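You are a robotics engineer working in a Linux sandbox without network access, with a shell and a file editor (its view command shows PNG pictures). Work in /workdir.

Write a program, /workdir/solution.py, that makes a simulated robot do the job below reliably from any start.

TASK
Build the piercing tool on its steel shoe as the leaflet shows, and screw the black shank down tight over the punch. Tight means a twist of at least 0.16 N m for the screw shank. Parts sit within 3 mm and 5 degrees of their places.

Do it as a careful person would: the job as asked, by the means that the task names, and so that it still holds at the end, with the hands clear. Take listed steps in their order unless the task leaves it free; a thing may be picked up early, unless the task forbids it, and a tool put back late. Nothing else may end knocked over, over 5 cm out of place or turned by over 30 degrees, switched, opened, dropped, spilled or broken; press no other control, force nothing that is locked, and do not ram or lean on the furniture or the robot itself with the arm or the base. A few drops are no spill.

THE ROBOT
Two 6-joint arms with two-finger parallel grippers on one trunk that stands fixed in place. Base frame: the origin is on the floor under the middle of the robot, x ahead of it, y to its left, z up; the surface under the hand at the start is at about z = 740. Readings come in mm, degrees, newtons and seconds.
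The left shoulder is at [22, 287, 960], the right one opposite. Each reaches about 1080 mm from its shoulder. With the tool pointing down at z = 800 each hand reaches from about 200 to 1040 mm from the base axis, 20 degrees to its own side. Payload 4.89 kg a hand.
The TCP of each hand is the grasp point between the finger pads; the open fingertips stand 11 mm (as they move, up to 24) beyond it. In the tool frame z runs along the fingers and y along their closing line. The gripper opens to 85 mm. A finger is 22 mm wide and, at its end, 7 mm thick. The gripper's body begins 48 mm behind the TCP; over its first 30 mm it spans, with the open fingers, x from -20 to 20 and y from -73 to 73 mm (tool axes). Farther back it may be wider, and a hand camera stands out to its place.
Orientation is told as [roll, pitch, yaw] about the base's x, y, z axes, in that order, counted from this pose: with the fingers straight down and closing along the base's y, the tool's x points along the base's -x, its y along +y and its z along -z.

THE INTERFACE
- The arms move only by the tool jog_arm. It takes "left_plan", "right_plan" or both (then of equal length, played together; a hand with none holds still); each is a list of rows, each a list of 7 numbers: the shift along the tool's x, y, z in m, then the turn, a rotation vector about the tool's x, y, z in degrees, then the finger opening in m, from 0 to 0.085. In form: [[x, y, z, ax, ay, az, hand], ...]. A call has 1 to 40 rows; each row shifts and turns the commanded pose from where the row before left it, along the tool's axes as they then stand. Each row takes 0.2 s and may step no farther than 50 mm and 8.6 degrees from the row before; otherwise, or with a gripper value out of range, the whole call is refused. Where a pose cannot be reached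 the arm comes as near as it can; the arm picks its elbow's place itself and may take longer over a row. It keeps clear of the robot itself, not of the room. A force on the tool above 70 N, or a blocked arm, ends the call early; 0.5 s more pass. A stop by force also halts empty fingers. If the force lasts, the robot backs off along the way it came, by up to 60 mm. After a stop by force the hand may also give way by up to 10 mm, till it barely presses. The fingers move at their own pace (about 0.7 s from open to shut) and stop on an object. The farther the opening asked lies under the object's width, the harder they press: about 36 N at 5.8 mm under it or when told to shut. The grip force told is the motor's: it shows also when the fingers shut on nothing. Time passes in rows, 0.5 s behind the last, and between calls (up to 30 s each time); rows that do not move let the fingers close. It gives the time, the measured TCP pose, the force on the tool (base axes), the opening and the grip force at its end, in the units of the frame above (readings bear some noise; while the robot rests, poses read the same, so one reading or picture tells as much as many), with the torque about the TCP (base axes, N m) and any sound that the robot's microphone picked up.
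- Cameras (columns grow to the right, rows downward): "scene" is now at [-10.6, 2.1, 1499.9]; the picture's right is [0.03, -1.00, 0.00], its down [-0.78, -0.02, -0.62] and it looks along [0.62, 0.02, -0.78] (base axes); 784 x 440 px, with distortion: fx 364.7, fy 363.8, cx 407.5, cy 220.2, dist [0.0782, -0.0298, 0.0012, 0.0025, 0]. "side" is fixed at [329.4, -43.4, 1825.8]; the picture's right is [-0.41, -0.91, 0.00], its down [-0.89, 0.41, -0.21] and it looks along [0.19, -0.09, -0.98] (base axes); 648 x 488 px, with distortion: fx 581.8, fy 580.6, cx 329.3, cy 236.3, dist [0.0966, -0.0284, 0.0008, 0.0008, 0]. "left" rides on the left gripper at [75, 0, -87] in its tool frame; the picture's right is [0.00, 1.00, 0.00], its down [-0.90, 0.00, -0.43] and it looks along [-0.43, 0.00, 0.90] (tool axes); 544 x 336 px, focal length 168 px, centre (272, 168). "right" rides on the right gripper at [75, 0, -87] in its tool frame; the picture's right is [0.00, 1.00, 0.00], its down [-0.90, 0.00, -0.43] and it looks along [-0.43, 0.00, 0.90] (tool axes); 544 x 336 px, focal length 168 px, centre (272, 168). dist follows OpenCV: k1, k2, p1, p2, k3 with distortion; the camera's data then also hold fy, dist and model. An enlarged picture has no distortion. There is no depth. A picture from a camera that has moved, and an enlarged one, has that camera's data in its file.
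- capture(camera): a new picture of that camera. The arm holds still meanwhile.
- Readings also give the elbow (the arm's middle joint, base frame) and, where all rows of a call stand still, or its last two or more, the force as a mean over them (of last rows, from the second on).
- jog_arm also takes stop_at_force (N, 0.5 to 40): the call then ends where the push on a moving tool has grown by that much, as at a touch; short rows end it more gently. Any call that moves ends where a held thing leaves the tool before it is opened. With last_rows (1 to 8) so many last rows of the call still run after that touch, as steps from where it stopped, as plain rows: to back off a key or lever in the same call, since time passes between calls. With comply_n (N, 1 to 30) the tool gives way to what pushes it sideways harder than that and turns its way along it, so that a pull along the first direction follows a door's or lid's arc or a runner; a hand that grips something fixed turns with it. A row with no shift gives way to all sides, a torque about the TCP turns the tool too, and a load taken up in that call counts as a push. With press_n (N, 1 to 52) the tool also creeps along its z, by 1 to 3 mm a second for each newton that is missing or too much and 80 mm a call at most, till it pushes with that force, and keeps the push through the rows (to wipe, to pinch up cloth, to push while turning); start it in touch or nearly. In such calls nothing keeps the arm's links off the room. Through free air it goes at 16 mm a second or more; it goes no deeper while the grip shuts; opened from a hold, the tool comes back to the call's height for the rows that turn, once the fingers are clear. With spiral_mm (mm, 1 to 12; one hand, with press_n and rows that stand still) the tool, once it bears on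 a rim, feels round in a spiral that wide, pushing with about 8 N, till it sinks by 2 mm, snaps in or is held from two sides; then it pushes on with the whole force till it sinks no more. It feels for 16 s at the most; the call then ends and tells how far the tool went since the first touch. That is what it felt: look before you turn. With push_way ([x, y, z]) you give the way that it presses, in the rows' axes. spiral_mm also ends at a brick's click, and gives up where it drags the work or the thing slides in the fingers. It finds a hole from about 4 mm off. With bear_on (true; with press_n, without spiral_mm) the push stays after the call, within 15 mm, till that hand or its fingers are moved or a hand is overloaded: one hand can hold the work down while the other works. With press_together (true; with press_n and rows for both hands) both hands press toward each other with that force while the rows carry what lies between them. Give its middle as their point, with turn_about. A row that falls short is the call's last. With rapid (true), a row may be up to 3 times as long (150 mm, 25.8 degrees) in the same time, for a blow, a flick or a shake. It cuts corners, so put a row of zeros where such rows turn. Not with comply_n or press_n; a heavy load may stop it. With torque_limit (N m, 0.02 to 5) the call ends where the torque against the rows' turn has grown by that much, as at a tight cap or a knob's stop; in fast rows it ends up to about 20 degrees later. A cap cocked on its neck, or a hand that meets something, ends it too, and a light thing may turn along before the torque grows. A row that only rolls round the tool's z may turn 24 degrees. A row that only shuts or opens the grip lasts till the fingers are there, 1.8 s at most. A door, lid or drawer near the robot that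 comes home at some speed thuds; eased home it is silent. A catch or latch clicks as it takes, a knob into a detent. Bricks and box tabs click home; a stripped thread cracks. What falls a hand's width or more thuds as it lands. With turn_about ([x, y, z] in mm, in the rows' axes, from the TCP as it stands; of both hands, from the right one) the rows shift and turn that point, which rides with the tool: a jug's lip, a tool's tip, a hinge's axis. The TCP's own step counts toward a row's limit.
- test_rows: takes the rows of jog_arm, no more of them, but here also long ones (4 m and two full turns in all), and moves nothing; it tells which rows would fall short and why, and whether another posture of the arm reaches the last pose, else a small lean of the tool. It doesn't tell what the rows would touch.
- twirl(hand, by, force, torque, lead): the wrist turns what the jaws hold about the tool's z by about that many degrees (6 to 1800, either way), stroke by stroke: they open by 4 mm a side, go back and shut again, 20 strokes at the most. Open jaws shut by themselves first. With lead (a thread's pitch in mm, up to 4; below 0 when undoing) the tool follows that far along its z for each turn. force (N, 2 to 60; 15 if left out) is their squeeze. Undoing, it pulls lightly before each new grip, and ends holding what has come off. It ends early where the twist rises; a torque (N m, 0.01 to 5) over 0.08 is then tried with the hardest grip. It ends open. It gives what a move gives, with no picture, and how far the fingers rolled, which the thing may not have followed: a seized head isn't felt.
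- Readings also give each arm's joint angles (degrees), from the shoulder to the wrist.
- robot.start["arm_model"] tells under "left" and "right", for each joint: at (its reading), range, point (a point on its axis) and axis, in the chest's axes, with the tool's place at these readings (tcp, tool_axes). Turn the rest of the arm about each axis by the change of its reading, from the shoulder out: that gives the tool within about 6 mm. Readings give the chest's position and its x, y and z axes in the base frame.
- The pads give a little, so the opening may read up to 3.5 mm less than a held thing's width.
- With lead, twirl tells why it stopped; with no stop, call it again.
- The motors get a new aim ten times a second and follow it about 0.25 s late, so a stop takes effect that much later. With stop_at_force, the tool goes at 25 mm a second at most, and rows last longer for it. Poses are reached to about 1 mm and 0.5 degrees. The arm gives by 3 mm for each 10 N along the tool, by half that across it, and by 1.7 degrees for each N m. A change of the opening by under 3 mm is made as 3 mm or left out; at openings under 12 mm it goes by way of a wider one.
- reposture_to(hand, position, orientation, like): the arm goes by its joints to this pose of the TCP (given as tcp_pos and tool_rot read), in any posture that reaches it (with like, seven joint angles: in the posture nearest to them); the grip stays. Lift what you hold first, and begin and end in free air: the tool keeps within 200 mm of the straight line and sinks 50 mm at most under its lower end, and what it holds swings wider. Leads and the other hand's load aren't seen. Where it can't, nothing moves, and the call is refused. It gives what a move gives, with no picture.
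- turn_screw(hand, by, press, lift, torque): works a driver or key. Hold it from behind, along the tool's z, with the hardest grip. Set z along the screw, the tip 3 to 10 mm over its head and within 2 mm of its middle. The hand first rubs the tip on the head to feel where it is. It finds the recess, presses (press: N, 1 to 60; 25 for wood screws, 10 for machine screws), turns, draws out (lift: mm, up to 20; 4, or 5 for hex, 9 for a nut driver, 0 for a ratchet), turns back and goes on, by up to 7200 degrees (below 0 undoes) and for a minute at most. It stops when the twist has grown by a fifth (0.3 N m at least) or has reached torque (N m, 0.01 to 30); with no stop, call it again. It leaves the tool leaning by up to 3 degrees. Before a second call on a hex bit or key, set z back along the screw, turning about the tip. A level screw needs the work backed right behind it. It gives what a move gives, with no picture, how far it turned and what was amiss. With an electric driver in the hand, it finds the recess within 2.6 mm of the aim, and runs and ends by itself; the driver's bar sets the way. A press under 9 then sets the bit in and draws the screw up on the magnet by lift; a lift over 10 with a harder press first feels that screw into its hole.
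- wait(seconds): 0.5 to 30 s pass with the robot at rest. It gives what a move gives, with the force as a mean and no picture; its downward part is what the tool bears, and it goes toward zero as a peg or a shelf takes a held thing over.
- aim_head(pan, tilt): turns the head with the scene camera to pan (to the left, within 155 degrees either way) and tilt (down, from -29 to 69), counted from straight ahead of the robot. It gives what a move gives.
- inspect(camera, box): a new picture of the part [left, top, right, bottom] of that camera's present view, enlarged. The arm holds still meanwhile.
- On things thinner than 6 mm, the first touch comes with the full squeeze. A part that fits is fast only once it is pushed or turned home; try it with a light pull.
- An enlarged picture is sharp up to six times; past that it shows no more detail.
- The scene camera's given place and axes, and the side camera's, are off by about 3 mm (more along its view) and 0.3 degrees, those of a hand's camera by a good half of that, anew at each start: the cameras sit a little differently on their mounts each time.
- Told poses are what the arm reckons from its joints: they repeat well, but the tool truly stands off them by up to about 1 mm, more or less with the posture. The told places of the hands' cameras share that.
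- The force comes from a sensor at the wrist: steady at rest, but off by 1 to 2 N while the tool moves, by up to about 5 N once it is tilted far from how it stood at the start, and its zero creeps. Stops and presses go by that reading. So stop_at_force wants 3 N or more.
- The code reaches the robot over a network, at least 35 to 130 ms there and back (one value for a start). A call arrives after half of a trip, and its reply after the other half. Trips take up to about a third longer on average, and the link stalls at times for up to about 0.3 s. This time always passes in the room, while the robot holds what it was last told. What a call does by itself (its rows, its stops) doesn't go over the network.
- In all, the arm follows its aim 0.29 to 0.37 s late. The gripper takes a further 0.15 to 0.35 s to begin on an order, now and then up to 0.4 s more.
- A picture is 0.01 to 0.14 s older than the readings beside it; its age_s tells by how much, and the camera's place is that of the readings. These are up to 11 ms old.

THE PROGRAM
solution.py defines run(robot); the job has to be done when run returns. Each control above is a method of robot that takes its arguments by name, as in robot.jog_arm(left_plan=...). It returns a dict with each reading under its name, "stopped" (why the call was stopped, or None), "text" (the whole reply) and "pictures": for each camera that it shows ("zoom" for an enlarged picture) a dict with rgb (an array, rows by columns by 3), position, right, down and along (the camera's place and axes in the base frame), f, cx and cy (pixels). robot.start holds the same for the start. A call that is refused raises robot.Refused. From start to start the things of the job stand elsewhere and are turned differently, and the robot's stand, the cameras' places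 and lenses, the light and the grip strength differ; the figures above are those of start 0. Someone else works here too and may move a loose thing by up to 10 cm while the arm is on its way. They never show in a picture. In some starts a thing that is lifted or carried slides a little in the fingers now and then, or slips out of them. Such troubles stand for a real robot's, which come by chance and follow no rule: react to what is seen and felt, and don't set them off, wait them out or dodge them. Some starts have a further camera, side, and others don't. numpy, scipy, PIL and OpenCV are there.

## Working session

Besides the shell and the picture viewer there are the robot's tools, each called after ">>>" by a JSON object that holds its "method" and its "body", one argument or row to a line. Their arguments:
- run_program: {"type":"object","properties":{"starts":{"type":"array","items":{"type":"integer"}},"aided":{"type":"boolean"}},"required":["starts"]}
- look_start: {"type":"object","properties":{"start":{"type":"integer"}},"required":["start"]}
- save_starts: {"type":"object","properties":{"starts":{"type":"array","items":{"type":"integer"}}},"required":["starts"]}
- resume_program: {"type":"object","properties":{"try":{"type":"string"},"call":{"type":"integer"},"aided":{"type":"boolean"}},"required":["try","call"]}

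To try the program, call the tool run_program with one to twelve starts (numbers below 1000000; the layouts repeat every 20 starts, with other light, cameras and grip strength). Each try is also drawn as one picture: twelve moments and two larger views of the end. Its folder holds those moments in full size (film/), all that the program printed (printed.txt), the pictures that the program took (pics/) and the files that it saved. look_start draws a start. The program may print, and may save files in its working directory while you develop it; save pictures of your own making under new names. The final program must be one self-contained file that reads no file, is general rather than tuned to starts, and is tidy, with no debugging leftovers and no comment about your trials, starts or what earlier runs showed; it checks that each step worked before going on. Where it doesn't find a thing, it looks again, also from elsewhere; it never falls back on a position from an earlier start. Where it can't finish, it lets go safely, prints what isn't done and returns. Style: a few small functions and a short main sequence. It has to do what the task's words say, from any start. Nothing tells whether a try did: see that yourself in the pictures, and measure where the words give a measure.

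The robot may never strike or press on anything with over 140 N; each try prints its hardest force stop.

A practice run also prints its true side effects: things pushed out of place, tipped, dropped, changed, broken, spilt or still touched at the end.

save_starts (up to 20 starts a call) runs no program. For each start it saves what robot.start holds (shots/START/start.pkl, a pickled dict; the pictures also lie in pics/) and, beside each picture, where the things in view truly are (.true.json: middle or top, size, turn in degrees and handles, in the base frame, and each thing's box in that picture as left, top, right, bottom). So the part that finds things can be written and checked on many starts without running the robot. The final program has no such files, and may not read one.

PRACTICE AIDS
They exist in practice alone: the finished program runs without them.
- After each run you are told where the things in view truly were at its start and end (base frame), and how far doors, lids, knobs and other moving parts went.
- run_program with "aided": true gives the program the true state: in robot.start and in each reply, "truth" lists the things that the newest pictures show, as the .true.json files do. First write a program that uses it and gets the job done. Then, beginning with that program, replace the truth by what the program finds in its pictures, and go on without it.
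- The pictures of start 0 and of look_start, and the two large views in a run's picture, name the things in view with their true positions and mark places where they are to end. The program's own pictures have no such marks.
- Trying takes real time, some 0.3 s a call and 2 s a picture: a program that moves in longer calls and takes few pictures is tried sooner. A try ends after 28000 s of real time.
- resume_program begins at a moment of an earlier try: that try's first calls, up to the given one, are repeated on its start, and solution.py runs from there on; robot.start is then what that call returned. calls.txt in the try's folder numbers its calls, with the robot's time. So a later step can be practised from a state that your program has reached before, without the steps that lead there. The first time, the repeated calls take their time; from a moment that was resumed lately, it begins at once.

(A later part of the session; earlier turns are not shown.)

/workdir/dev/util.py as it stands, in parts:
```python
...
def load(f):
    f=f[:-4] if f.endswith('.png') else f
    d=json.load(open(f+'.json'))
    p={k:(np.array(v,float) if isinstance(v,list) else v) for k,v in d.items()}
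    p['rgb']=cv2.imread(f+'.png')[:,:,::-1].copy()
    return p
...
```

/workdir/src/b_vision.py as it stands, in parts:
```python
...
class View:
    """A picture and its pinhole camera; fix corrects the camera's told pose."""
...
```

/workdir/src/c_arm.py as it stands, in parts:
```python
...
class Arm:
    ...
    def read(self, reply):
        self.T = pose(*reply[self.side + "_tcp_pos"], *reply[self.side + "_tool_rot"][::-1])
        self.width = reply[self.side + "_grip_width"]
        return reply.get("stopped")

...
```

```bash
cd /workdir && cat dev/core.py dev/dbg.py
```

```text
import itertools
import cv2
import numpy as np
from scipy.ndimage import map_coordinates
from scipy.optimize import minimize
from scipy.spatial.transform import Rotation as Rot
from numpy.linalg import inv, norm

TABLE = 740.0
FLIP = np.array([-1.0, 1.0, -1.0])

def pose(x=0.0, y=0.0, z=0.0, yaw=0.0, pitch=0.0, roll=0.0):
    T = np.eye(4)
    T[:3, :3] = Rot.from_euler("ZYX", [yaw, pitch, roll], degrees=True).as_matrix()
    T[:3, 3] = x, y, z
    return T

def numbers(T):
    return np.r_[T[:3, 3], Rot.from_matrix(T[:3, :3]).as_euler("ZYX", degrees=True)]

def carry(T, P):
    return P @ T[:3, :3].T + T[:3, 3]

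def ring(r, z, x=0.0, y=0.0):
    a = np.linspace(0, 2 * np.pi, int(12 + 3 * r), endpoint=False)
    return np.c_[x + r * np.cos(a), y + r * np.sin(a), z + 0 * a, -np.sin(a), np.cos(a), 0 * a]

def line(a, b, gap=3.0):
    d = np.subtract(b, a)
    P = np.linspace(a, b, int(norm(d) / gap) + 4)[1:-1]
    return np.c_[P, np.tile(d / norm(d), (len(P), 1))]

def bore(r, z, x=0.0, y=0.0):
    return np.r_[ring(r + 1, z, x, y), ring(r, z - 1, x, y)]

def slab(w, l, z):
    C = np.array([[1, 1], [-1, 1], [-1, -1], [1, -1], [1, 1]]) * [w / 2 - 0.5, l / 2 - 0.5]
    return np.vstack([line([*a, z], [*b, z], 4) for a, b in zip(C, C[1:])])

# stack: (radius, z0, z1)
SHAPES = {
 'pin':    dict(stack=[(5, .8, 29.2)], top=[ring(4.2, 30)], h=30, w=10),
 'pillar': dict(stack=[(8, 1.5, 111.5)], top=[ring(6.5, 113)], h=113, w=16),
 'punch':  dict(stack=[(4, .5, 62), (7, 62, 73.2)], top=[ring(6.2, 74)], h=74, w=14),
 'button': dict(stack=[(13.5, .8, 23.2)], top=[ring(12.7, 24), bore(4.25, 24)], h=24, w=27),
 'spring': dict(stack=[(15, 0, 32)], top=[ring(8.5, 32)], h=32, w=30),
 'bush':   dict(stack=[(11, .8, 13), (15, 13, 22.2)], top=[ring(14.2, 23), bore(8.3, 23)], h=23, w=30),
 'shank':  dict(stack=[(18, 1, 21), (12.5, 22, 46)], top=[ring(10.5, 48)], h=48, w=36),
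 'stripper': dict(stack=[], top=[slab(140, 38, 12), bore(8.4, 12, 55), bore(8.4, 12, -55), bore(4.5, 12)], h=12, w=38),
 'plate':  dict(stack=[], top=[slab(148, 44, 14), bore(11.25, 14, 55), bore(11.25, 14, -55), ring(12.5, 21), ring(11.5, 22), bore(4.25, 22)], h=14, w=44),
 'shoe':   dict(stack=[], top=[slab(100, 176, 25), bore(13.85, 25), bore(8.25, 25, 0, 55), bore(8.25, 25, 0, -55), bore(5.25, 25, 31, -26)], h=25, w=100),
}

def edges(kind, eye):
    """Visible edge points with tangents, seen from eye (part frame)."""
    s = SHAPES[kind]
    E = list(s['top'])
    for r, z0, z1 in s['stack']:
        E += [ring(r, z0), ring(r, z1)]
        if norm(eye[:2]) > r:
            for sign in (-1, 1):
                a = np.arctan2(eye[1], eye[0]) + sign * np.arccos(r / norm(eye[:2]))
                xy = r * np.cos(a), r * np.sin(a)
                E.append(line([*xy, z0], [*xy, z1], 1.5))
    E = np.vstack(E)
    d = eye - E[:, :3]
    Q = E[:, :3] + np.arange(1, 60, 1.5)[:, None, None] * d / norm(d, axis=1)[:, None]
    for r, z0, z1 in s['stack']:
        keep = ~((norm(Q[..., :2], axis=2) < r - .1) & (Q[..., 2] > z0) & (Q[..., 2] < z1)).any(0)
        E, Q = E[keep], Q[:, keep]
    return E

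class View:
    def __init__(self, pic, fix=np.eye(4)):
        self.pic, self.cache = pic, {}
        self.told = np.eye(4)
        self.told[:3] = np.c_[pic['right'], pic['down'], pic['along'], pic['position']]
        self.T = self.told @ fix
    def pixels(self, P):
        Q = (P - self.T[:3, 3]) @ self.T[:3, :3]
        return Q[..., :2] / Q[..., 2:] * self.pic['f'] + [self.pic['cx'] - .5, self.pic['cy'] - .5]
    def tensor(self, blur):
        if blur not in self.cache:
            im = cv2.GaussianBlur(np.log(self.pic['rgb'].astype(np.float32) + 20), (0, 0), blur)
            gx, gy = (cv2.Sobel(im, -1, *d) * blur / 8 for d in ((1, 0), (0, 1)))
            self.cache[blur] = [(gx * gx).mean(2), (gx * gy).mean(2), (gy * gy).mean(2)]
        return self.cache[blur]
    def score(self, E, Ts, blur):
        R, t = np.swapaxes(Ts[..., :3, :3], -1, -2), Ts[..., None, :3, 3]
        uv = self.pixels(E[:, :3] @ R + t)
        d = self.pixels((E[:, :3] + .1 * E[:, 3:]) @ R + t) - uv
        u, v = np.moveaxis(d / norm(d, axis=-1, keepdims=True), -1, 0)
        a, b, c = (map_coordinates(j, [uv[..., 1], uv[..., 0]], order=1) for j in self.tensor(blur))
        across = np.maximum(a * v * v - 2 * b * u * v + c * u * u, 0)
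        along = np.maximum(a + c - across, 0)
        return (np.log1p(np.sqrt(across) / .02) - np.log1p(np.sqrt(along) / .02)).mean(-1)

def fit(view, kind, T0, span, frame=None, stiff=0.0):
    """span: half ranges of x, y, z, yaw, pitch, roll in frame."""
    frame = T0 if frame is None else frame
    span = np.array(span, float); free = np.flatnonzero(span)
    rest = inv(frame) @ T0
    def moved(q):
        q = np.atleast_2d(q)
        n = np.zeros((len(q), 6)); n[:, free] = q
        D = np.tile(np.eye(4), (len(q), 1, 1))
        D[:, :3, :3] = Rot.from_euler('ZYX', n[:, 3:], degrees=True).as_matrix(); D[:, :3, 3] = n[:, :3]
        return frame @ D @ rest
    E = edges(kind, (inv(T0) @ view.T)[:3, 3])
    grid = np.array(list(itertools.product(*[np.arange(-(s // 1.5), s // 1.5 + 1) * 1.5 for s in span[free]])))
    px = view.pic['f'] / norm(T0[:3, 3] - view.T[:3, 3])
    b0 = round(max(1., .6 * px), 1)
    q = grid[np.argmax(view.score(E[::2], moved(grid), b0))]
    for blur in (b0, round(max(1., b0 / 2), 1), 1.0):
        E = edges(kind, (inv(moved(q)[0]) @ view.T)[:3, 3])
        def cost(q):
            Q = q + np.r_[np.zeros((1, len(q))), np.eye(len(q)) * .02, -np.eye(len(q)) * .02]
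            c = stiff * np.log1p(Q ** 2).sum(1) - view.score(E, moved(Q), blur)
            return c[0], (c[1:len(q) + 1] - c[len(q) + 1:]) / .04
        q = minimize(cost, q, jac=True, method='L-BFGS-B', bounds=np.c_[-span, span][free] * 1.3, options=dict(maxiter=30)).x
    T = moved(q)[0]
    sc = float(view.score(E, T, 1.0))
    DBG(view, kind, T, E, sc, q)
    return T, sc

def tips(width):
    return np.sqrt(57.5 ** 2 - (width / 2 - 5.5) ** 2) - 33

CAMERA = np.array([[0, .903, .429, -75], [1, 0, 0, 0], [0, .429, -.903, 87], [0, 0, 0, 1]])

class Arm:
    def __init__(self, robot, side):
        self.robot, self.side, self.fix, self.gap = robot, side, np.eye(4), 85.0
        self.read(robot.start)
    def read(self, reply):
        self.reply = reply
        self.T = pose(*reply[self.side + '_tcp_pos'], *reply[self.side + '_tool_rot'][::-1])
        self.width = reply[self.side + '_grip_width']
        LOG(self, reply)
    def jog(self, rows, **opts):
        self.read(self.robot.jog_arm(**{self.side + '_plan': rows}, **opts))
        return self.reply['stopped']
    def move(self, *goals, step=40.0, **opts):
        rows, T = [], self.T
        for goal in goals:
            a, b = numbers(T), numbers(goal)
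            n = int(max(norm((b - a)[:3]) / step, norm((b - a)[3:]) / 7)) + 1
            for q in np.linspace(a, b, n + 1)[1:]:
                D, T = inv(T) @ pose(*q), pose(*q)
                rows.append([*(D[:3, 3] * FLIP / 1000), *(Rot.from_matrix(D[:3, :3]).as_rotvec(degrees=True) * FLIP), self.gap / 1000])
        rows.append([0] * 6 + [self.gap / 1000])
        rows = np.array(rows).tolist()
        for i in range(0, len(rows), 40):
            if self.jog(rows[i:i + 40], **opts):
                return False
        return True
    def settle(self, goal):
        for _ in range(4):
            d = numbers(inv(goal) @ self.T)
            if norm(d[:2]) < .25 and abs(d[2]) < 1 and norm(d[3:]) < .25: break
            self.move(goal)
    def still(self, n=1, **opts):
        return self.jog([[0] * 6 + [self.gap / 1000]] * n, **opts)
    def fingers(self, gap):
        self.gap = gap
        self.still()
    def travel(self, goal, z):
        a, b = self.T.copy(), goal.copy()
        a[2, 3], b[2, 3] = max(z, a[2, 3]), max(z, b[2, 3])
        return self.move(a, b, goal)
    def look(self, P):
        Q = carry(inv(self.T @ CAMERA), np.array(P))
        uv = Q[:, :2] / Q[:, 2:] * 168 + [272, 168]
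        box = np.r_[np.maximum(uv.min(0) - 4, 0), np.minimum(uv.max(0) + 4, [544, 336])]
        reply = self.robot.inspect(camera=self.side, box=[int(v) for v in box])
        self.last = reply
        return View(reply['pictures']['zoom'], self.fix)
    def look_at(self, kind, T, margin):
        P = edges(kind, (inv(T) @ self.T @ CAMERA)[:3, 3])[:, :3]
        return self.look(np.vstack([carry(T, P) + d * margin for d in np.r_[np.eye(3)[:2], -np.eye(3)[:2]]]))

def calibrate(arm, shoe):
    views = []
    for x, y, z, yaw in ((0, 0, 130, 0), (0, -25, 80, -80), (0, 25, 80, 80)):
        arm.travel(shoe @ pose(x, y, z, yaw), 900)
        views.append(arm.look_at('shoe', shoe, 10))
        if len(views) == 1:
            shoe, sc = fit(views[0], 'shoe', shoe, (12, 12, 0, 3, 0, 0))
    E = edges('shoe', np.array([0, 0, 500.]))
    def cost(q, blur):
        for v in views: v.T = v.told @ pose(*q[:3], *q[3:6] / 3)
        T = shoe @ pose(q[6], q[7], 0, q[8])
        return .002 * q[:3] @ q[:3] + .02 * q[3:6] @ q[3:6] - sum(v.score(E, T, blur) for v in views)
    q = np.zeros(9)
    for blur in (6., 3., 1.5, 1.):
        r = minimize(cost, q, args=(blur,), method='L-BFGS-B', options=dict(eps=.01, maxiter=40)); q = r.x
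    arm.fix = pose(*q[:3], *q[3:6] / 3)
    arm.shoe = shoe @ pose(q[6], q[7], 0, q[8])
    print('CAL', arm.side, q.round(2), numbers(arm.shoe).round(2), r.fun)
    for v in views: DBG(v, 'shoe', arm.shoe, E, v.score(E, arm.shoe, 1.), q)

import time as _t, pickle as _pk
_N=[0]
np.set_printoptions(suppress=True, linewidth=200)
def DBG(view, kind, T, E, sc, q):
    _N[0]+=1
    im=view.pic['rgb'][:,:,::-1].copy()
    for u,v in view.pixels(carry(T,E[:,:3])):
        if 0<=u<im.shape[1]-1 and 0<=v<im.shape[0]-1: im[int(round(v)),int(round(u))]=(0,0,255)
    cv2.putText(im,f'{kind} {sc:.2f}',(3,im.shape[0]-6),0,.6,(255,0,255),2)
    cv2.imwrite(f'fit{_N[0]:03d}.png',im)
    print(f'  FIT{_N[0]:03d}',kind,f'{sc:.2f}',numbers(T).round(2),'q',np.round(q,2))
def LOG(a,r):
    s=a.side
    extra=[l for l in r['text'].split('\n') if not l.startswith(('clock','left_','right_','chest','head pan','left joints','right joints'))]
    print(f"   {s[0]} t={r['clock']} p={r[s+'_tcp_pos']} r={r[s+'_tool_rot']} F={r[s+'_wrist_force']} T={r[s+'_torque']} w={r[s+'_grip_width']} g={r[s+'_gripper_force']}", r['stopped'] or '', extra or '')
```

```bash
cd /workdir && cat dev/exp4.py; cat dev/vlib.py dev/vt2.py; cat lg.sh; ls runs runs/010_start14 | head -120
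```

```text
NAMES={'stop pin':'pin','die button':'button','guide pillar':'pillar','stripper plate':'stripper','die spring':'spring','punch plate':'plate','guide bush':'bush','piercing punch':'punch','screw shank':'shank','die shoe':'shoe','pillar block':'block'}
SHAPES['block']=dict(stack=[],top=[slab(182,56,30)],h=30,w=56)
DEPTH=dict(pin=11,button=10,pillar=26,stripper=9.5,spring=18,plate=11.5,bush=8,punch=10,shank=40)
STEPS=[('pin',31,-26,11,25),('button',0,0,15,25),('pillar',0,-55,5,25),('pillar',0,55,5,25),('stripper',0,0,39,118),
       ('spring',0,-55,51,118),('spring',0,55,51,118),('plate',0,0,83,118),('bush',0,-55,84,118),('bush',0,55,84,118),('punch',0,0,43,105),('shank',0,0,103.4,117)]
def wrap(a,m=180): return (a+m)%(2*m)-m
def lying(x,y,yaw): return pose(x,y,TABLE+17,yaw,102.1)@pose(z=-24)
class Thing:
    def __init__(s,kind,T): s.kind,s.T=kind,T
    def points(s): return carry(s.T,edges(s.kind,inv(s.T)[:3,:3]@[0,0,1e4])[:,:3])
    @property
    def mid(s): return carry(s.T,[0,0,SHAPES[s.kind]['h']/2])
def clearance(H,gap,P):
    x,y,z=carry(inv(H),P).T; g,t=gap/2,tips(gap)
    boxes=[(0,11,g,g+7.5,-t-1),(0,11,g,g+15,8-t),(0,20,g,g+31,35-t),(0,45,0,73,45),(-72,28,0,30,50)]
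    return min(np.hypot(np.maximum(abs(x-xc)-hx,0),np.maximum(0,np.maximum(y0-abs(y),abs(y)-y1)))[z>zb].min(initial=99) for xc,hx,y0,y1,zb in boxes)
class Cell:
    def __init__(s,robot):
        s.robot=robot; s.arms=[Arm(robot,'left'),Arm(robot,'right')]; s.active=None; s.built=[]; s.loose=[]; s.n=0
        for a,sg in zip(s.arms,(1,-1)):
            a.sign=sg; a.base=np.array([60,420*sg]); a.shoe=None; a.move(pose(450,sg*850,1080,sg*30))
        robot.aim_head(pan=0,tilt=52); s.cam=robot.capture(camera='scene')['pictures']['scene']
    def park(s):
        a=s.active
        if a:
            H=a.T.copy(); H[2,3]=max(H[2,3],920); n=numbers(H)
            a.move(H,pose(500,a.sign*450,1060),pose(450,a.sign*850,1080,a.sign*30))
        s.active=None
    def use(s,a):
        if a is not s.active:
            s.park(); s.active=a
            a.move(pose(500,a.sign*450,1060))
        if a.shoe is None: calibrate(a,s.built[0].T)
    def survey(s):
        s.park(); pics=[]
        r=s.robot.capture(camera='scene'); truth=list(r['truth']); full=r['pictures']['scene']
        try: truth+=s.robot.capture(camera='side')['truth']
        except Exception as e: print('no side',e)
        v=View(s.cam)
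        for x0,x1 in ((250,640),(540,950)):
            for y0,y1 in ((-560,100),(-100,600)):
                uv=v.pixels(np.array([[x,y,z] for x in (x0,x1) for y in (y0,y1) for z in (740,800)],float))
                box=np.r_[np.maximum(uv.min(0),0),np.minimum(uv.max(0),s.cam['rgb'].shape[1::-1])]
                r=s.robot.inspect(camera='scene',box=[int(b) for b in box]); pics.append(r['pictures']['zoom']); truth+=r['truth']
        truth=list({(t['name'],tuple(t['centre'])):t for t in truth}.values())
        s.n+=1; _pk.dump(dict(pics=pics,truth=truth,full=full),open(f'survey{s.n}.pkl','wb'))
        s.loose=[]
        for t in truth:
            k=NAMES.get(t['name'])
            if not k: continue
            th=Thing(k,pose(*t['centre'][:2],t['foot_top_z'][0],wrap(t['yaw'],90)))
            if k=='shank' and t['tilt']>90: th.T=None; th.T=max((lying(*t['centre'][:2],y) for y in range(0,360,10)),key=lambda T:max(View(p).score(edges(k,(inv(T)@View(p).T)[:3,3]),T,2.) for p in pics[:0]) if 0 else -abs(wrap(np.degrees(np.arctan2(T[1,2],T[0,2]))-t['yaw'])))
            elif t['tilt']>20: print('TROUBLE tipped',t); continue
            if k=='shoe': continue
            if not any(b.kind==k and norm(b.mid-th.mid)<8 for b in s.built): s.loose.append(th)
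        if not s.built:
            c=[t['centre'] for t in truth+s.robot.start['truth'] if t['name']=='die shoe'] or [[t['centre'][0]-40,t['centre'][1]+460] for t in truth+s.robot.start['truth'] if t['name']=='barrel nut']
            s.built=[Thing('shoe',pose(*c[0][:2],TABLE))]
    def points(s,but=None): return np.vstack([t.points() for t in s.built+s.loose if t is not but])
    def travel(s,goal,part=None,held=None):
        a=s.active; P=s.points(part)
        way=np.linspace(numbers(a.T),numbers(goal),int(norm((a.T-goal)[:2,3])/40)+2)
        low=25 if held is None else max(25,-carry(inv(pose(*a.T[:3,3])),Thing(part.kind,a.T@held).points())[:,2].min())
        need=np.array([P[norm(P[:,:2]-w[:2],axis=1)<140,2].max(initial=TABLE+10) for w in way])+15+low
        need=np.maximum(need,way[:,2])
        way[:,2]=np.minimum(np.maximum.accumulate(need),np.maximum.accumulate(need[::-1])[::-1])
        first=numbers(a.T); first[2]=way[0,2]
        return a.move(*[pose(*w) for w in way],goal,step=45)
    def roomy(s,T,offset,yaws,gap,part):
        a=s.active; d=T[:2,3]-a.base; az=np.degrees(np.arctan2(d[1],d[0]))
        want=az if norm(d)>850 else 0
        yaws=sorted((y for y in yaws if abs(y-az)<145 and abs(y)<135),key=lambda y:abs(y-want))
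        P=s.points(part)
        y=max(yaws,key=lambda y:min(10,clearance(pose(*T[:3,3],y)@offset,gap,P)))
        print('  yaw',round(y),'clear',round(clearance(pose(*T[:3,3],y)@offset,gap,P),1),'dist',round(norm(d)))
        return pose(*T[:3,3],y)
def rel_truth(a,kind,T):
    out=[]
    for t in a.last.get('truth',[]):
        if NAMES.get(t['name'])==kind:
            d=(inv(a.T)[:3,:3]@(np.array(t['centre'])-Thing(kind,T).mid-[0,0,4*(kind=='plate')])).round(1)
            if norm(d)<130: out.append((d,t['tilt'],t['yaw']))
    return out
_K=[0]
def save(tag,a,v,k,T,**kw):
    _K[0]+=1; p=dict(v.pic); p['rgb']=cv2.imencode('.png',p['rgb'])[1]
    _pk.dump(dict(tag=tag,pic=p,H=a.T,fix=a.fix,kind=k,T=T,truth=a.last.get('truth'),side=a.side,width=a.width,**kw),open(f'look{_K[0]:03d}_{tag}_{k}.pkl','wb'))
def heading(T): return np.degrees(np.arctan2(T[1,2],T[0,2]))
def pick(c,part,lean=0):
    a=c.active; k=part.kind; s=SHAPES[k]; gap=s['w']+14
    flat=not s['stack']; lies=part.T[2,2]<.5
    def plan():
        T=part.T
        if lies:
            if lean: return pose(*carry(T,[0,0,16]),wrap(heading(T)+180),lean)@pose(z=tips(36)-10)
            p=carry(T,[0,0,13]); return c.roomy(pose(p[0],p[1],TABLE+8+tips(36)),pose(),heading(T)+np.array([-360,-180,0,180,360]),gap,part)
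        off=pose(z=s['h']-DEPTH[k],pitch=lean)@pose(z=tips(s['w']))
        return c.roomy(T,off,numbers(T)[3]+np.array([-180,0,180]) if flat else np.arange(-135,136,15),gap,part)@off
    H=plan(); a.gap=gap
    up=part.points()[:,2].max()+50-H[2,3]
    c.travel(pose(z=up)@H)
    v=a.look_at(k,part.T,14); save('pick',a,v,k,part.T)
    T,sc=fit(v,k,part.T,(9,9,0,10 if lies else 4*flat,0,0),frame=pose(*part.mid))
    rt=rel_truth(a,k,T); print('  pick err',rt)
    if sc<.6 or not any(norm(r[0])<3 for r in rt): print('TROUBLE not there',k,sc); return None
    part.T=T; H=plan()
    a.move(pose(z=up-22)@H)
    if not a.move(H,step=5,stop_at_force=8):
        print('TROUBLE bump',k); a.move(pose(z=up)@a.T); return None
    a.fingers(0)
    if abs(a.width-s['w'])>2:
        print('TROUBLE width',k,a.width); a.fingers(gap); a.move(pose(z=up)@a.T); return None
    held=inv(a.T)@T
    if not lies:
        n=numbers(inv(a.T)@pose(*T[:3,3],numbers(H)[3])); held=pose(n[0],0,n[2],0,n[4],0)
    a.move(pose(z=30)@a.T,step=10)
    if abs(a.width-s['w'])>2: print('TROUBLE lost on lift',k); return None
    return held
def inhand(a,k,held):
    v=a.look_at(k,a.T@held,12); T0=a.T@held; save('hand',a,v,k,T0)
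    s0=v.score(edges(k,(inv(T0)@v.T)[:3,3]),T0,1.)
    T,sc=fit(v,k,T0,(6,1,6,0,6,0),frame=a.T@pose(z=-15),stiff=.01)
    rt=rel_truth(a,k,T0)
    print('  inhand',k,f's0={s0:.2f} sc={sc:.2f}',(numbers(inv(a.T)@T)-numbers(held)).round(1),'truth-pred',rt)
    slid=not any(norm(r[0])<2.2 and (k=='shank' or r[1]<3) for r in rt)
    if slid: print('TROUBLE slid',k)
    return inv(a.T)@T if slid else held
def lower(a,H,force=6):
    a.move(pose(z=-3)@H,step=2,stop_at_force=force)
    return a.T[2,3]-H[2,3]
def settle(a,G,held):
    for _ in range(4):
        d=G[:3,3]-(a.T@held)[:3,3]
        if norm(d[:2])<.6: break
        a.move(pose(*d*.8)@a.T)
def insert(c,part,held,step):
    a=c.active; k,x,y,z,entry=step; s=SHAPES[k]; gap=s['w']+12
    S=a.shoe@pose(x,y,z)
    G=c.roomy(S,inv(held),numbers(S)[3]+np.array([-90,90]) if not s['stack'] else np.arange(-135,136,15),gap,part)
    over=pose(z=entry+5-z)@G
    c.travel(pose(z=20)@over@inv(held),part,held)
    if abs(a.width-s['w'])>2: print('TROUBLE lost on way',k); return False
    held=inhand(a,k,held); a.move(over@inv(held),step=10)
    settle(a,over,held)
    left=lower(a,pose(*(over[:3,3]-(a.T@held)[:3,3])*[0,0,1])@pose(z=z-entry-5)@a.T)
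    print('  left',round(left,1))
    if abs(a.width-s['w'])>2: print('TROUBLE lost lowering',k); return False
    if left>2:
        print('TROUBLE blocked',k,left)
        a.still(5,press_n=10,spiral_mm=4,push_way=(a.T[2,:3]*-FLIP).tolist())
        left=(a.T@held)[2,3]-G[2,3]; print('  left',round(left,1))
    if k=='shank':
        for i in range(3):
            a.read(c.robot.twirl(hand=a.side,by=1400,force=15,torque=.25,lead=2))
            if a.reply['stopped']: break
        G[2,3]=TABLE+97
    a.fingers(gap)
    a.move(pose(z=DEPTH[k]+18)@a.T,step=12)
    v=a.look_at(k,G,8); save('placed',a,v,k,G)
    T,sc=fit(v,k,G,(3,3,3,0,0,0),stiff=.01)
    rt=rel_truth(a,k,G); print('  placed',rt)
    part.T=G; c.loose.remove(part); c.built.append(part)
    return True
def set_down(c,part,held,G):
    a=c.active
    c.travel(pose(z=10)@G@inv(held),part,held)
    if abs(a.width-36)>2: print('TROUBLE lost on way',part.kind); return False
    held=inhand(a,part.kind,held); a.move(pose(z=8)@G@inv(held))
    lower(a,G@inv(held),4)
    a.fingers(SHAPES[part.kind]['w']+14); a.move(a.T@pose(z=50),step=12); a.move(pose(z=30)@a.T)
    part.T=G
    return True
def do_step(c,step):
    k=step[0]
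    for attempt in range(6):
        parts=sorted((t for t in c.loose if t.kind==k),key=lambda t:t.mid[1])
        if not parts: print('TROUBLE none',k); c.survey(); return
        part=parts[0]; seat=carry(c.built[0].T,[*step[1:4]])
        a=min(c.arms,key=lambda a:max(norm(part.mid[:2]-a.base),norm(seat[:2]-a.base))-60*(a is c.active))
        c.use(a); ok=False
        print('=====',k,a.side,'t',a.reply['clock'])
        if part.T[2,2]<.5:
            spot=(min(seat[0]-170,470),a.sign*120)
            if norm(part.mid[:2]-spot)>30 or abs(wrap(heading(part.T)+a.sign*90))>20:
                held=pick(c,part)
                ok=held is not None and set_down(c,part,held,lying(*spot,-a.sign*90))
            else:
                held=pick(c,part,-38)
                ok=held is not None and set_down(c,part,held,pose(*spot,TABLE,heading(part.T)))
        else:
            held=pick(c,part,-12 if norm(seat[:2]-a.base)>880 and k in('pin','pillar','punch','spring') else 0)
            if held is not None and insert(c,part,held,step): return
        if not ok:
            a.move(pose(z=20)@a.T); a.fingers(60); c.survey()
def run(robot):
    c=Cell(robot); c.survey()
    for a in c.arms[::-1]: c.use(a)
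    for step in STEPS: do_step(c,step)
    c.survey()
    print(' '*1500)
import sys,glob,pickle,time,os
for f in ('a_shapes','b_vision'): exec(open(f'/workdir/src/{f}.py').read())
np.set_printoptions(suppress=True,linewidth=200)
NAMES={'stop pin':'pin','die button':'button','guide pillar':'pillar','stripper plate':'stripper','die spring':'spring','punch plate':'plate','guide bush':'bush','piercing punch':'punch','screw shank':'shank','die shoe':'shoe','pillar block':'block','leaflet':'leaflet'}
def rests(kind,tilts):
    s=SHAPES[kind]; out=[]
    for t in tilts:
        n=1 if s.stack and t%180==0 else int(np.ptp(s.hull,axis=0).max()/2)+6
        out+=[s.rest(y,t) for y in np.arange(n)*360/n]
    return out
exec(open('dev/vlib.py').read())
es0=edge_strength
MODE=[0]
def edge_strength(t,du,dv):
    s=es0(t,du,dv); return [s,np.tanh(s),np.minimum(s,.8)][MODE[0]]
for f,kinds in [('runs/010_start7/survey5.pkl',[('block',[0]),('shank',[102.1]),('pin',[90]),('button',[90]),('pillar',[90]),('punch',[87.2])]),('runs/010_start6/survey1.pkl',[('block',[0]),('shank',[102.1])]),('runs/009_start5/survey1.pkl',[('block',[0]),('shank',[102.1])])][int(sys.argv[1]):int(sys.argv[2])]:
  d=pickle.load(open(f,'rb'))
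  sx,sy={'7':(635,-75),'6':(685,75),'5':(735,-125)}[f.split('start')[1][0]]
  for mode in (1,2):
    MODE[0]=mode
    m=Map([View(p) for p in d['pics']],(250,-560),(950,600))
    spots=[(x,y,TABLE) for x in range(sx+160,290,-80) for y in range(sy-400,sy+500,80)]
    for kind,tilts in kinds:
        MODE[0]=mode; c=m.search(kind,rests(kind,tilts),spots)
        c=[x for x in c if m.has_tint(x)][:10]
        fits=sorted((fit(m,x,(1.5,1.5,0,3,0,0)) for x in c),key=lambda p:-p[1])
        tr=[x['centre'] for x in d['truth'] if NAMES.get(x['name'])==kind]
        out=[]
        for x,s in fits:
            if all(norm(x.mid[:2]-o[0])>10 for o in out): out.append((x.mid[:2].round().astype(int).tolist(),round(float(s),2),min([round(norm(x.mid[:2]-p[:2])) for p in tr],default=-1)))
        print(mode,kind,out[:4])
#!/bin/bash
# lg.sh run pattern before after
grep -E -B${3:-3} -A${4:-3} "$2" runs/$1/printed.txt | sed -E 's/stopped in row ([0-9]+) \((left|right) hand\): /STOP\1 /; s/the force on the tool changed.*/force/; s/the held thing left.*/LEFT/; s/ T=\[[^]]*\]//' | cut -c1-190
runs:
002_start0
003_start0
004_start0
005_start0
006_start0
007_start20
007_start21
007_start22
008_start3
008_start5
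009_start3
009_start5
010_start1
010_start14
010_start15
010_start2
010_start6
010_start7
011_start0

runs/010_start14:
calls.txt
film
film.png
fit001.png
fit002.png
fit003.png
fit004.png
fit005.png
fit006.png
fit007.png
fit008.png
fit009.png
fit010.png
fit011.png
fit012.png
fit013.png
fit014.png
fit015.png
fit016.png
fit017.png
fit018.png
fit019.png
fit020.png
fit021.png
fit022.png
fit023.png
fit024.png
fit025.png
fit026.png
fit027.png
fit028.png
fit029.png
fit030.png
fit031.png
fit032.png
fit033.png
fit034.png
fit035.png
fit036.png
fit037.png
fit038.png
fit039.png
fit040.png
fit041.png
fit042.png
fit043.png
fit044.png
fit045.png
fit046.png
fit047.png
fit048.png
look001_pick_pin.pkl
look002_hand_pin.pkl
look003_placed_pin.pkl
look004_pick_button.pkl
look005_hand_button.pkl
look006_placed_button.pkl
look007_pick_pillar.pkl
look008_hand_pillar.pkl
look009_placed_pillar.pkl
look010_pick_pillar.pkl
look011_hand_pillar.pkl
look012_placed_pillar.pkl
look013_pick_stripper.pkl
look014_hand_stripper.pkl
look015_placed_stripper.pkl
look016_pick_spring.pkl
look017_hand_spring.pkl
look018_placed_spring.pkl
look019_pick_spring.pkl
look020_hand_spring.pkl
look021_placed_spring.pkl
look022_pick_plate.pkl
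look023_hand_plate.pkl
look024_placed_plate.pkl
look025_pick_bush.pkl
look026_pick_bush.pkl
look027_hand_bush.pkl
look028_placed_bush.pkl
look029_pick_bush.pkl
look030_hand_bush.pkl
look031_placed_bush.pkl
look032_pick_punch.pkl
look033_hand_punch.pkl
look034_placed_punch.pkl
look035_pick_shank.pkl
look036_pick_shank.pkl
look037_pick_shank.pkl
look038_pick_shank.pkl
look039_pick_shank.pkl
look040_pick_shank.pkl
pics
printed.txt
solution.py
survey1.pkl
survey2.pkl
survey3.pkl
survey4.pkl
```

View /workdir/start0/pics/000_scene.png

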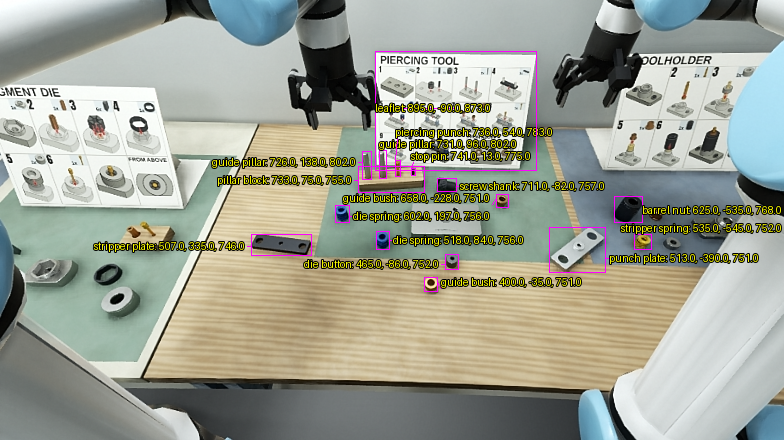

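```bash
cd /workdir && ls pics runs/002_start0/pics runs/003_start0/pics | head -80; cat runs/010_start7/printed.txt | grep -v "^   [lr] t=" | head -40
```

```text
pics:
a.png
left.png
m0.png
m12.png
m18.png
m6.png
right.png

runs/002_start0/pics:
000_left.json
000_left.png
000_right.json
000_right.png
000_scene.json
000_scene.png
000_side.json
000_side.png
001_zoom.json
001_zoom.png
002_zoom.json
002_zoom.png
003_zoom.json
003_zoom.png
004_zoom.json
004_zoom.png
005_zoom.json
005_zoom.png
006_zoom.json
006_zoom.png

runs/003_start0/pics:
000_left.json
000_left.png
000_right.json
000_right.png
000_scene.json
000_scene.png
000_side.json
000_side.png
005_right.json
005_right.png
006_zoom.json
006_zoom.png
007_zoom.json
007_zoom.png
008_zoom.json
008_zoom.png
009_zoom.json
009_zoom.png
013_zoom.json
013_zoom.png
018_zoom.json
018_zoom.png
022_zoom.json
022_zoom.png
027_zoom.json
027_zoom.png
032_zoom.json
032_zoom.png
  FIT001 shoe 0.86 [633.87 -74.84 740.     0.11   0.     0.  ] q [-1.13  0.16  0.11]
CAL right [ 0.63  1.12 -6.48 -0.01 -0.07 -0.56  1.96 -0.35 -0.09] [635.83 -75.19 740.     0.02   0.     0.  ] -4.849740701529621
  FIT002 shoe 1.74 [635.83 -75.19 740.     0.02   0.     0.  ] q [ 0.63  1.12 -6.48 -0.01 -0.07 -0.56  1.96 -0.35 -0.09]
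  FIT003 shoe 1.44 [635.83 -75.19 740.     0.02   0.     0.  ] q [ 0.63  1.12 -6.48 -0.01 -0.07 -0.56  1.96 -0.35 -0.09]
  FIT004 shoe 1.76 [635.83 -75.19 740.     0.02   0.     0.  ] q [ 0.63  1.12 -6.48 -0.01 -0.07 -0.56  1.96 -0.35 -0.09]
  FIT005 shoe 1.78 [634.   -74.7  740.     0.06   0.     0.  ] q [-1.    0.3   0.06]
CAL left [-0.83  0.02 -0.02  0.09  0.18 -0.4   0.47 -0.52 -0.03] [634.47 -75.21 740.     0.03   0.     0.  ] -5.209803621742069
  FIT006 shoe 1.77 [634.47 -75.21 740.     0.03   0.     0.  ] q [-0.83  0.02 -0.02  0.09  0.18 -0.4   0.47 -0.52 -0.03]
  FIT007 shoe 1.59 [634.47 -75.21 740.     0.03   0.     0.  ] q [-0.83  0.02 -0.02  0.09  0.18 -0.4   0.47 -0.52 -0.03]
  FIT008 shoe 1.85 [634.47 -75.21 740.     0.03   0.     0.  ] q [-0.83  0.02 -0.02  0.09  0.18 -0.4   0.47 -0.52 -0.03]
===== pin left t 58.8
  yaw 60 clear 10.9 dist 793
  FIT009 pin 1.30 [786.92 104.5  760.    86.     0.     0.  ] q [-0.08  0.5 ]
  pick err [(array([-0.4, -0.3,  0. ]), 0, -94.0)]
  yaw 60 clear 10.5 dist 792
  yaw 0 clear 83.5 dist 799
TROUBLE lost on way pin
TROUBLE tipped {'name': 'stop pin', 'centre': [731.0, 35.0, 745.0], 'size': [10.0, 10.0, 30.0], 'yaw': -171.0, 'tilt': 90, 'foot_top_z': [738.0, 752.0]}
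TROUBLE none pin
TROUBLE tipped {'name': 'stop pin', 'centre': [731.0, 35.0, 745.0], 'size': [10.0, 10.0, 30.0], 'yaw': -171.0, 'tilt': 90, 'foot_top_z': [738.0, 752.0]}
===== button left t 89.6
  yaw 0 clear 26.0 dist 668
  FIT010 button 1.15 [717.18 300.26 740.   -42.     0.     0.  ] q [ 0.18 -0.74]
  pick err [(array([-0.2,  0.7,  0. ]), 0, 138.0)]
  yaw 0 clear 25.8 dist 668
  yaw 0 clear 99.0 dist 758
TROUBLE lost on way button
TROUBLE tipped {'name': 'die button', 'centre': [722.0, 117.0, 754.0], 'size': [27.0, 27.0, 24.0], 'yaw': -98.0, 'tilt': 90, 'foot_top_z': [737.0, 771.0]}
TROUBLE tipped {'name': 'stop pin', 'centre': [731.0, 35.0, 745.0], 'size': [10.0, 10.0, 30.0], 'yaw': -171.0, 'tilt': 90, 'foot_top_z': [738.0, 752.0]}
TROUBLE none button
TROUBLE tipped {'name': 'die button', 'centre': [722.0, 117.0, 754.0], 'size': [27.0, 27.0, 24.0], 'yaw': -98.0, 'tilt': 90, 'foot_top_z': [737.0, 771.0]}
TROUBLE tipped {'name': 'stop pin', 'centre': [731.0, 35.0, 745.0], 'size': [10.0, 10.0, 30.0], 'yaw': -171.0, 'tilt': 90, 'foot_top_z': [738.0, 752.0]}
===== pillar left t 116.5
  yaw 45 clear 12.8 dist 769
  FIT011 pillar 1.01 [793.32 188.56 746.    86.     0.     0.  ] q [0.32 0.56]
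  pick err [(array([31.1, 27.5, -0.6]), 0, -94.0), (array([-0.6, -0.2, -0.5]), 0, -94.0)]
  yaw 45 clear 12.2 dist 769
  yaw 0 clear 99.0 dist 795
  FIT012 pillar 1.63 [ 633.1  -129.67  789.43   -0.2     0.04    0.3 ] q [-0.6   0.04  0.13  0.04]
  inhand pillar s0=1.47 sc=1.63 [-0.7  0.   0.1 -0.   0.  -0. ] truth-pred [(array([-0.8,  0. ,  0.2]), 0, -140.0)]
```

```bash
cd /workdir && cat > dev/vt4.py <<'EOF'
exec(open('dev/vlib.py').read())
ims=[]
for f in ['runs/010_start7/survey5.pkl','runs/009_start5/survey1.pkl']:
    d=pickle.load(open(f,'rb'))
    print([ (p['rgb'].shape,round(p['f'])) for p in d['pics']])
    m=Map([View(p) for p in d['pics']],(250,-560),(950,600))
    ims.append(m.rgb[::-1,::-1][250:1020,200:1460])
cv2.imwrite('/tmp/m.png',np.vstack(ims)[:,:,::-1])
EOF
python3 dev/vt4.py
```

```text
[((443, 784, 3), 872), ((443, 784, 3), 820), ((443, 784, 3), 1085), ((443, 784, 3), 1016)]
[((443, 784, 3), 875), ((443, 784, 3), 819), ((443, 784, 3), 1082), ((443, 784, 3), 1016)]
```

View /tmp/m.png

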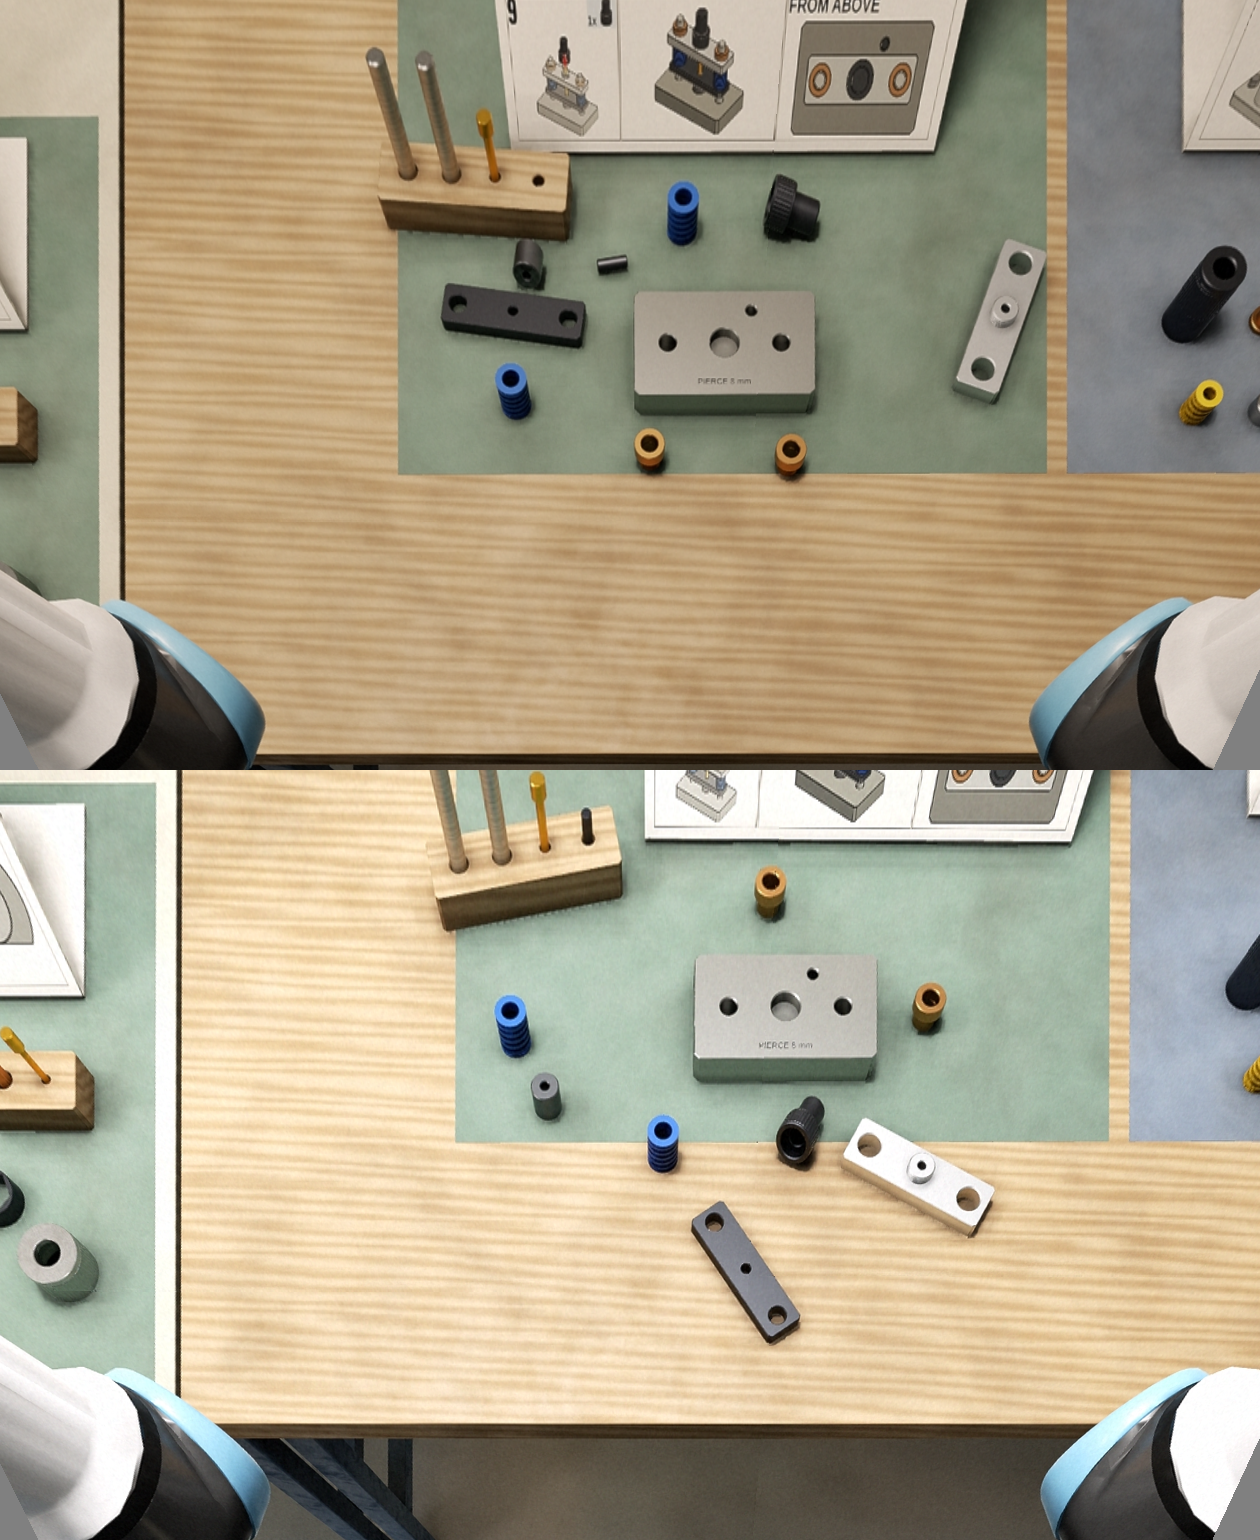

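View /workdir/runs/002_start0/pics/001_zoom.png

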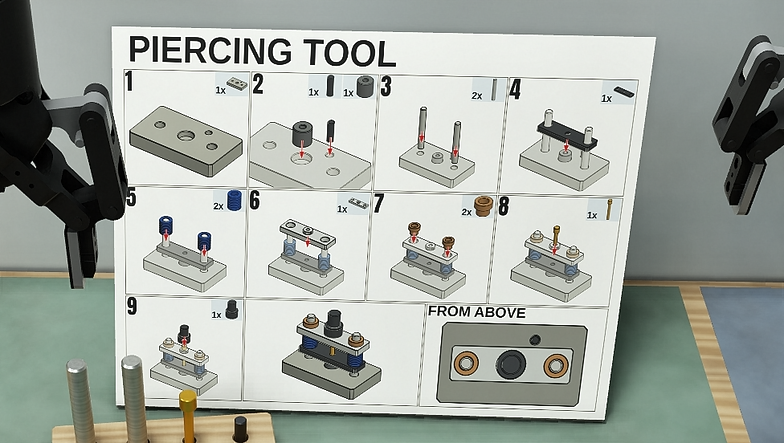

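```bash
cd /workdir && python3 - <<'EOF'
import pickle,json,glob,numpy as np
d=pickle.load(open('shots/0/start.pkl','rb'))
print(d.keys()); print(d['arm_model']['left'])
for s in range(20):
    T={}
    for f in glob.glob(f'shots/{s}/pics/*.true.json'):
        j=json.load(open(f)); j=j if isinstance(j,list) else j.get('things',j)
        for t in j: T.setdefault(t['name'],[]).append(t)
    sh=T.get('die shoe',[None])[0]
    lf=[(t.get('centre'),t.get('yaw'),t.get('size')) for t in T.get('leaflet',[])][:1]
    print(s,sh and sh['centre'],lf)
EOF
head -c 1500 runs/010_start14/calls.txt
```

```text
dict_keys(['stopped', 'text', 'clock', 'left_tcp_pos', 'left_tool_rot', 'left_wrist_force', 'left_torque', 'left_grip_width', 'left_gripper_force', 'left_joint angles', 'left_elbow', 'right_tcp_pos', 'right_tool_rot', 'right_wrist_force', 'right_torque', 'right_grip_width', 'right_gripper_force', 'right_joint angles', 'right_elbow', 'chest position', 'chest axes', 'head pan, tilt', 'pictures', 'arm_model'])
{'at': [15.96, 6.9, 0.0, 90.43, 97.23, 90.02, 16.03], 'range': [[-170.0, 170.0], [-95.0, 112.0], [0.0, 0.0], [2.0, 164.0], [-66.0, 273.0], [-170.0, 170.0], [-175.0, 175.0]], 'point': [[60.0, 420.0, 0.0], [22.1, 287.3, 0.0], [22.1, 287.3, 0.0], [107.1, 399.2, 421.9], [480.9, 292.3, 371.9], [446.0, 170.2, 371.9], [542.0, 142.8, 271.7]], 'axis': [[0.0, 0.0, -1.0], [0.275, 0.9614, 0.0], [0.0, 0.0, 0.0], [0.275, 0.9614, 0.0], [-0.275, -0.9614, 0.0], [0.9614, -0.275, -0.0018], [0.0016, -0.0008, 1.0]], 'slides': [False, False, False, False, False, False, False], 'tcp': [541.8, 142.9, 129.7], 'tool_axes': [[-1.0, -0.0012, 0.0016], [-0.0012, 1.0, 0.0008], [-0.0016, 0.0008, -1.0]]}
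0 None [([895.0, -90.0, 873.0], -91.0, [420.0, 193.0, 265.0])]
1 [585.0, -125.0, 753.0] [([896.0, -199.0, 873.0], -91.0, [420.0, 193.0, 265.0])]
2 [585.0, -25.0, 753.0] [([878.0, -39.0, 873.0], -92.0, [420.0, 193.0, 265.0])]
3 [585.0, 75.0, 753.0] [([900.0, 16.0, 873.0], -90.0, [420.0, 193.0, 265.0])]
4 [585.0, -75.0, 753.0] [([892.0, -93.0, 873.0], -89.0, [420.0, 193.0, 265.0])]
5 [735.0, -125.0, 753.0] []
6 [685.0, 75.0, 753.0] []
7 [635.0, -75.0, 753.0] []
8 [685.0, -75.0, 753.0] []
9 [585.0, -75.0, 753.0] [([878.0, -116.0, 873.0], -95.0, [420.0, 193.0, 265.0])]
10 [585.0, 25.0, 753.0] [([895.0, 25.0, 873.0], -89.0, [420.0, 193.0, 265.0])]
11 [635.0, 75.0, 753.0] []
12 [685.0, 75.0, 753.0] []
13 [685.0, -75.0, 753.0] [([989.0, -75.0, 873.0], -90.0, [420.0, 193.0, 265.0])]
14 [635.0, -125.0, 753.0] [([942.0, -83.0, 873.0], -89.0, [420.0, 193.0, 265.0])]
15 [585.0, 25.0, 753.0] [([891.0, 53.0, 873.0], -92.0, [420.0, 193.0, 265.0])]
16 [635.0, 25.0, 753.0] [([939.0, 25.0, 873.0], -90.0, [420.0, 193.0, 265.0])]
17 [585.0, -125.0, 753.0] [([896.0, -129.0, 873.0], -89.0, [420.0, 193.0, 265.0])]
18 [685.0, -25.0, 753.0] []
19 [635.0, -125.0, 753.0] []
1 4.2 s jog_arm
2 8.3 s jog_arm
3 9.4 s aim_head
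4 9.5 s capture
5 9.6 s capture
6 9.6 s capture
7 9.7 s inspect
8 9.8 s inspect
9 9.8 s inspect
10 9.9 s inspect
11 13.1 s jog_arm
12 16.4 s jog_arm
13 16.4 s inspect
14 21.1 s jog_arm
15 21.2 s inspect
16 27.7 s jog_arm
17 27.8 s inspect
18 38.2 s jog_arm
19 41.3 s jog_arm
20 45.8 s jog_arm
21 45.9 s inspect
22 50.4 s jog_arm
23 50.5 s inspect
24 57.2 s jog_arm
25 57.3 s inspect
26 68.0 s jog_arm
27 71.1 s jog_arm
28 76.1 s jog_arm
29 76.2 s inspect
30 77.4 s jog_arm
31 78.9 s jog_arm
32 80.2 s jog_arm
33 82.0 s jog_arm
34 85.5 s jog_arm
35 85.6 s inspect
36 87.1 s jog_arm
37 88.2 s jog_arm
38 91.3 s jog_arm
39 92.8 s jog_arm
40 94.3 s jog_arm
41 94.4 s inspect
42 100.3 s jog_arm
43 103.5 s jog_arm
44 107.8 s jog_arm
45 107.8 s inspect
46 109.2 s jog_arm
47 110.7 s jog_arm
48 112.2 s jog_arm
49 113.9 s jog_arm
50 118.0 s jog_arm
51 118.1 s inspect
52 119.9 s jog_arm
53 121.0 s jog_arm
54 123.9 s jog_arm
55 125.7 s jog_arm
56 127.2 s jog_arm
57 127.3 s inspect
58 130.6 s jog_arm
59 130.7 s inspect
60 131.9 s jog_arm
61 134.0 s jog_arm
62 135.7 s jog_arm
63 137.4 s jog_arm
64 141.2 s jog_arm
65 141.3 s inspect
66 143.3 s jog_arm
67 144.4 s jog_arm
68 148.1 s jog_arm
69 150.2 s jog_arm
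70 151.9 s jog_arm
71 152.0 s inspect
72 155.3 s jog_arm
73 155.4 s inspect
74 156.7 s jog_arm
75 158.8 s jog_arm
76 160.1 s jog_arm
77 161.8 s jog_arm
78 165.0 s jog_arm
79 165.1 s inspect
80 166.7 s jog_arm
81 167.8 s jog_arm
82 168.9 s jog_arm
8
```

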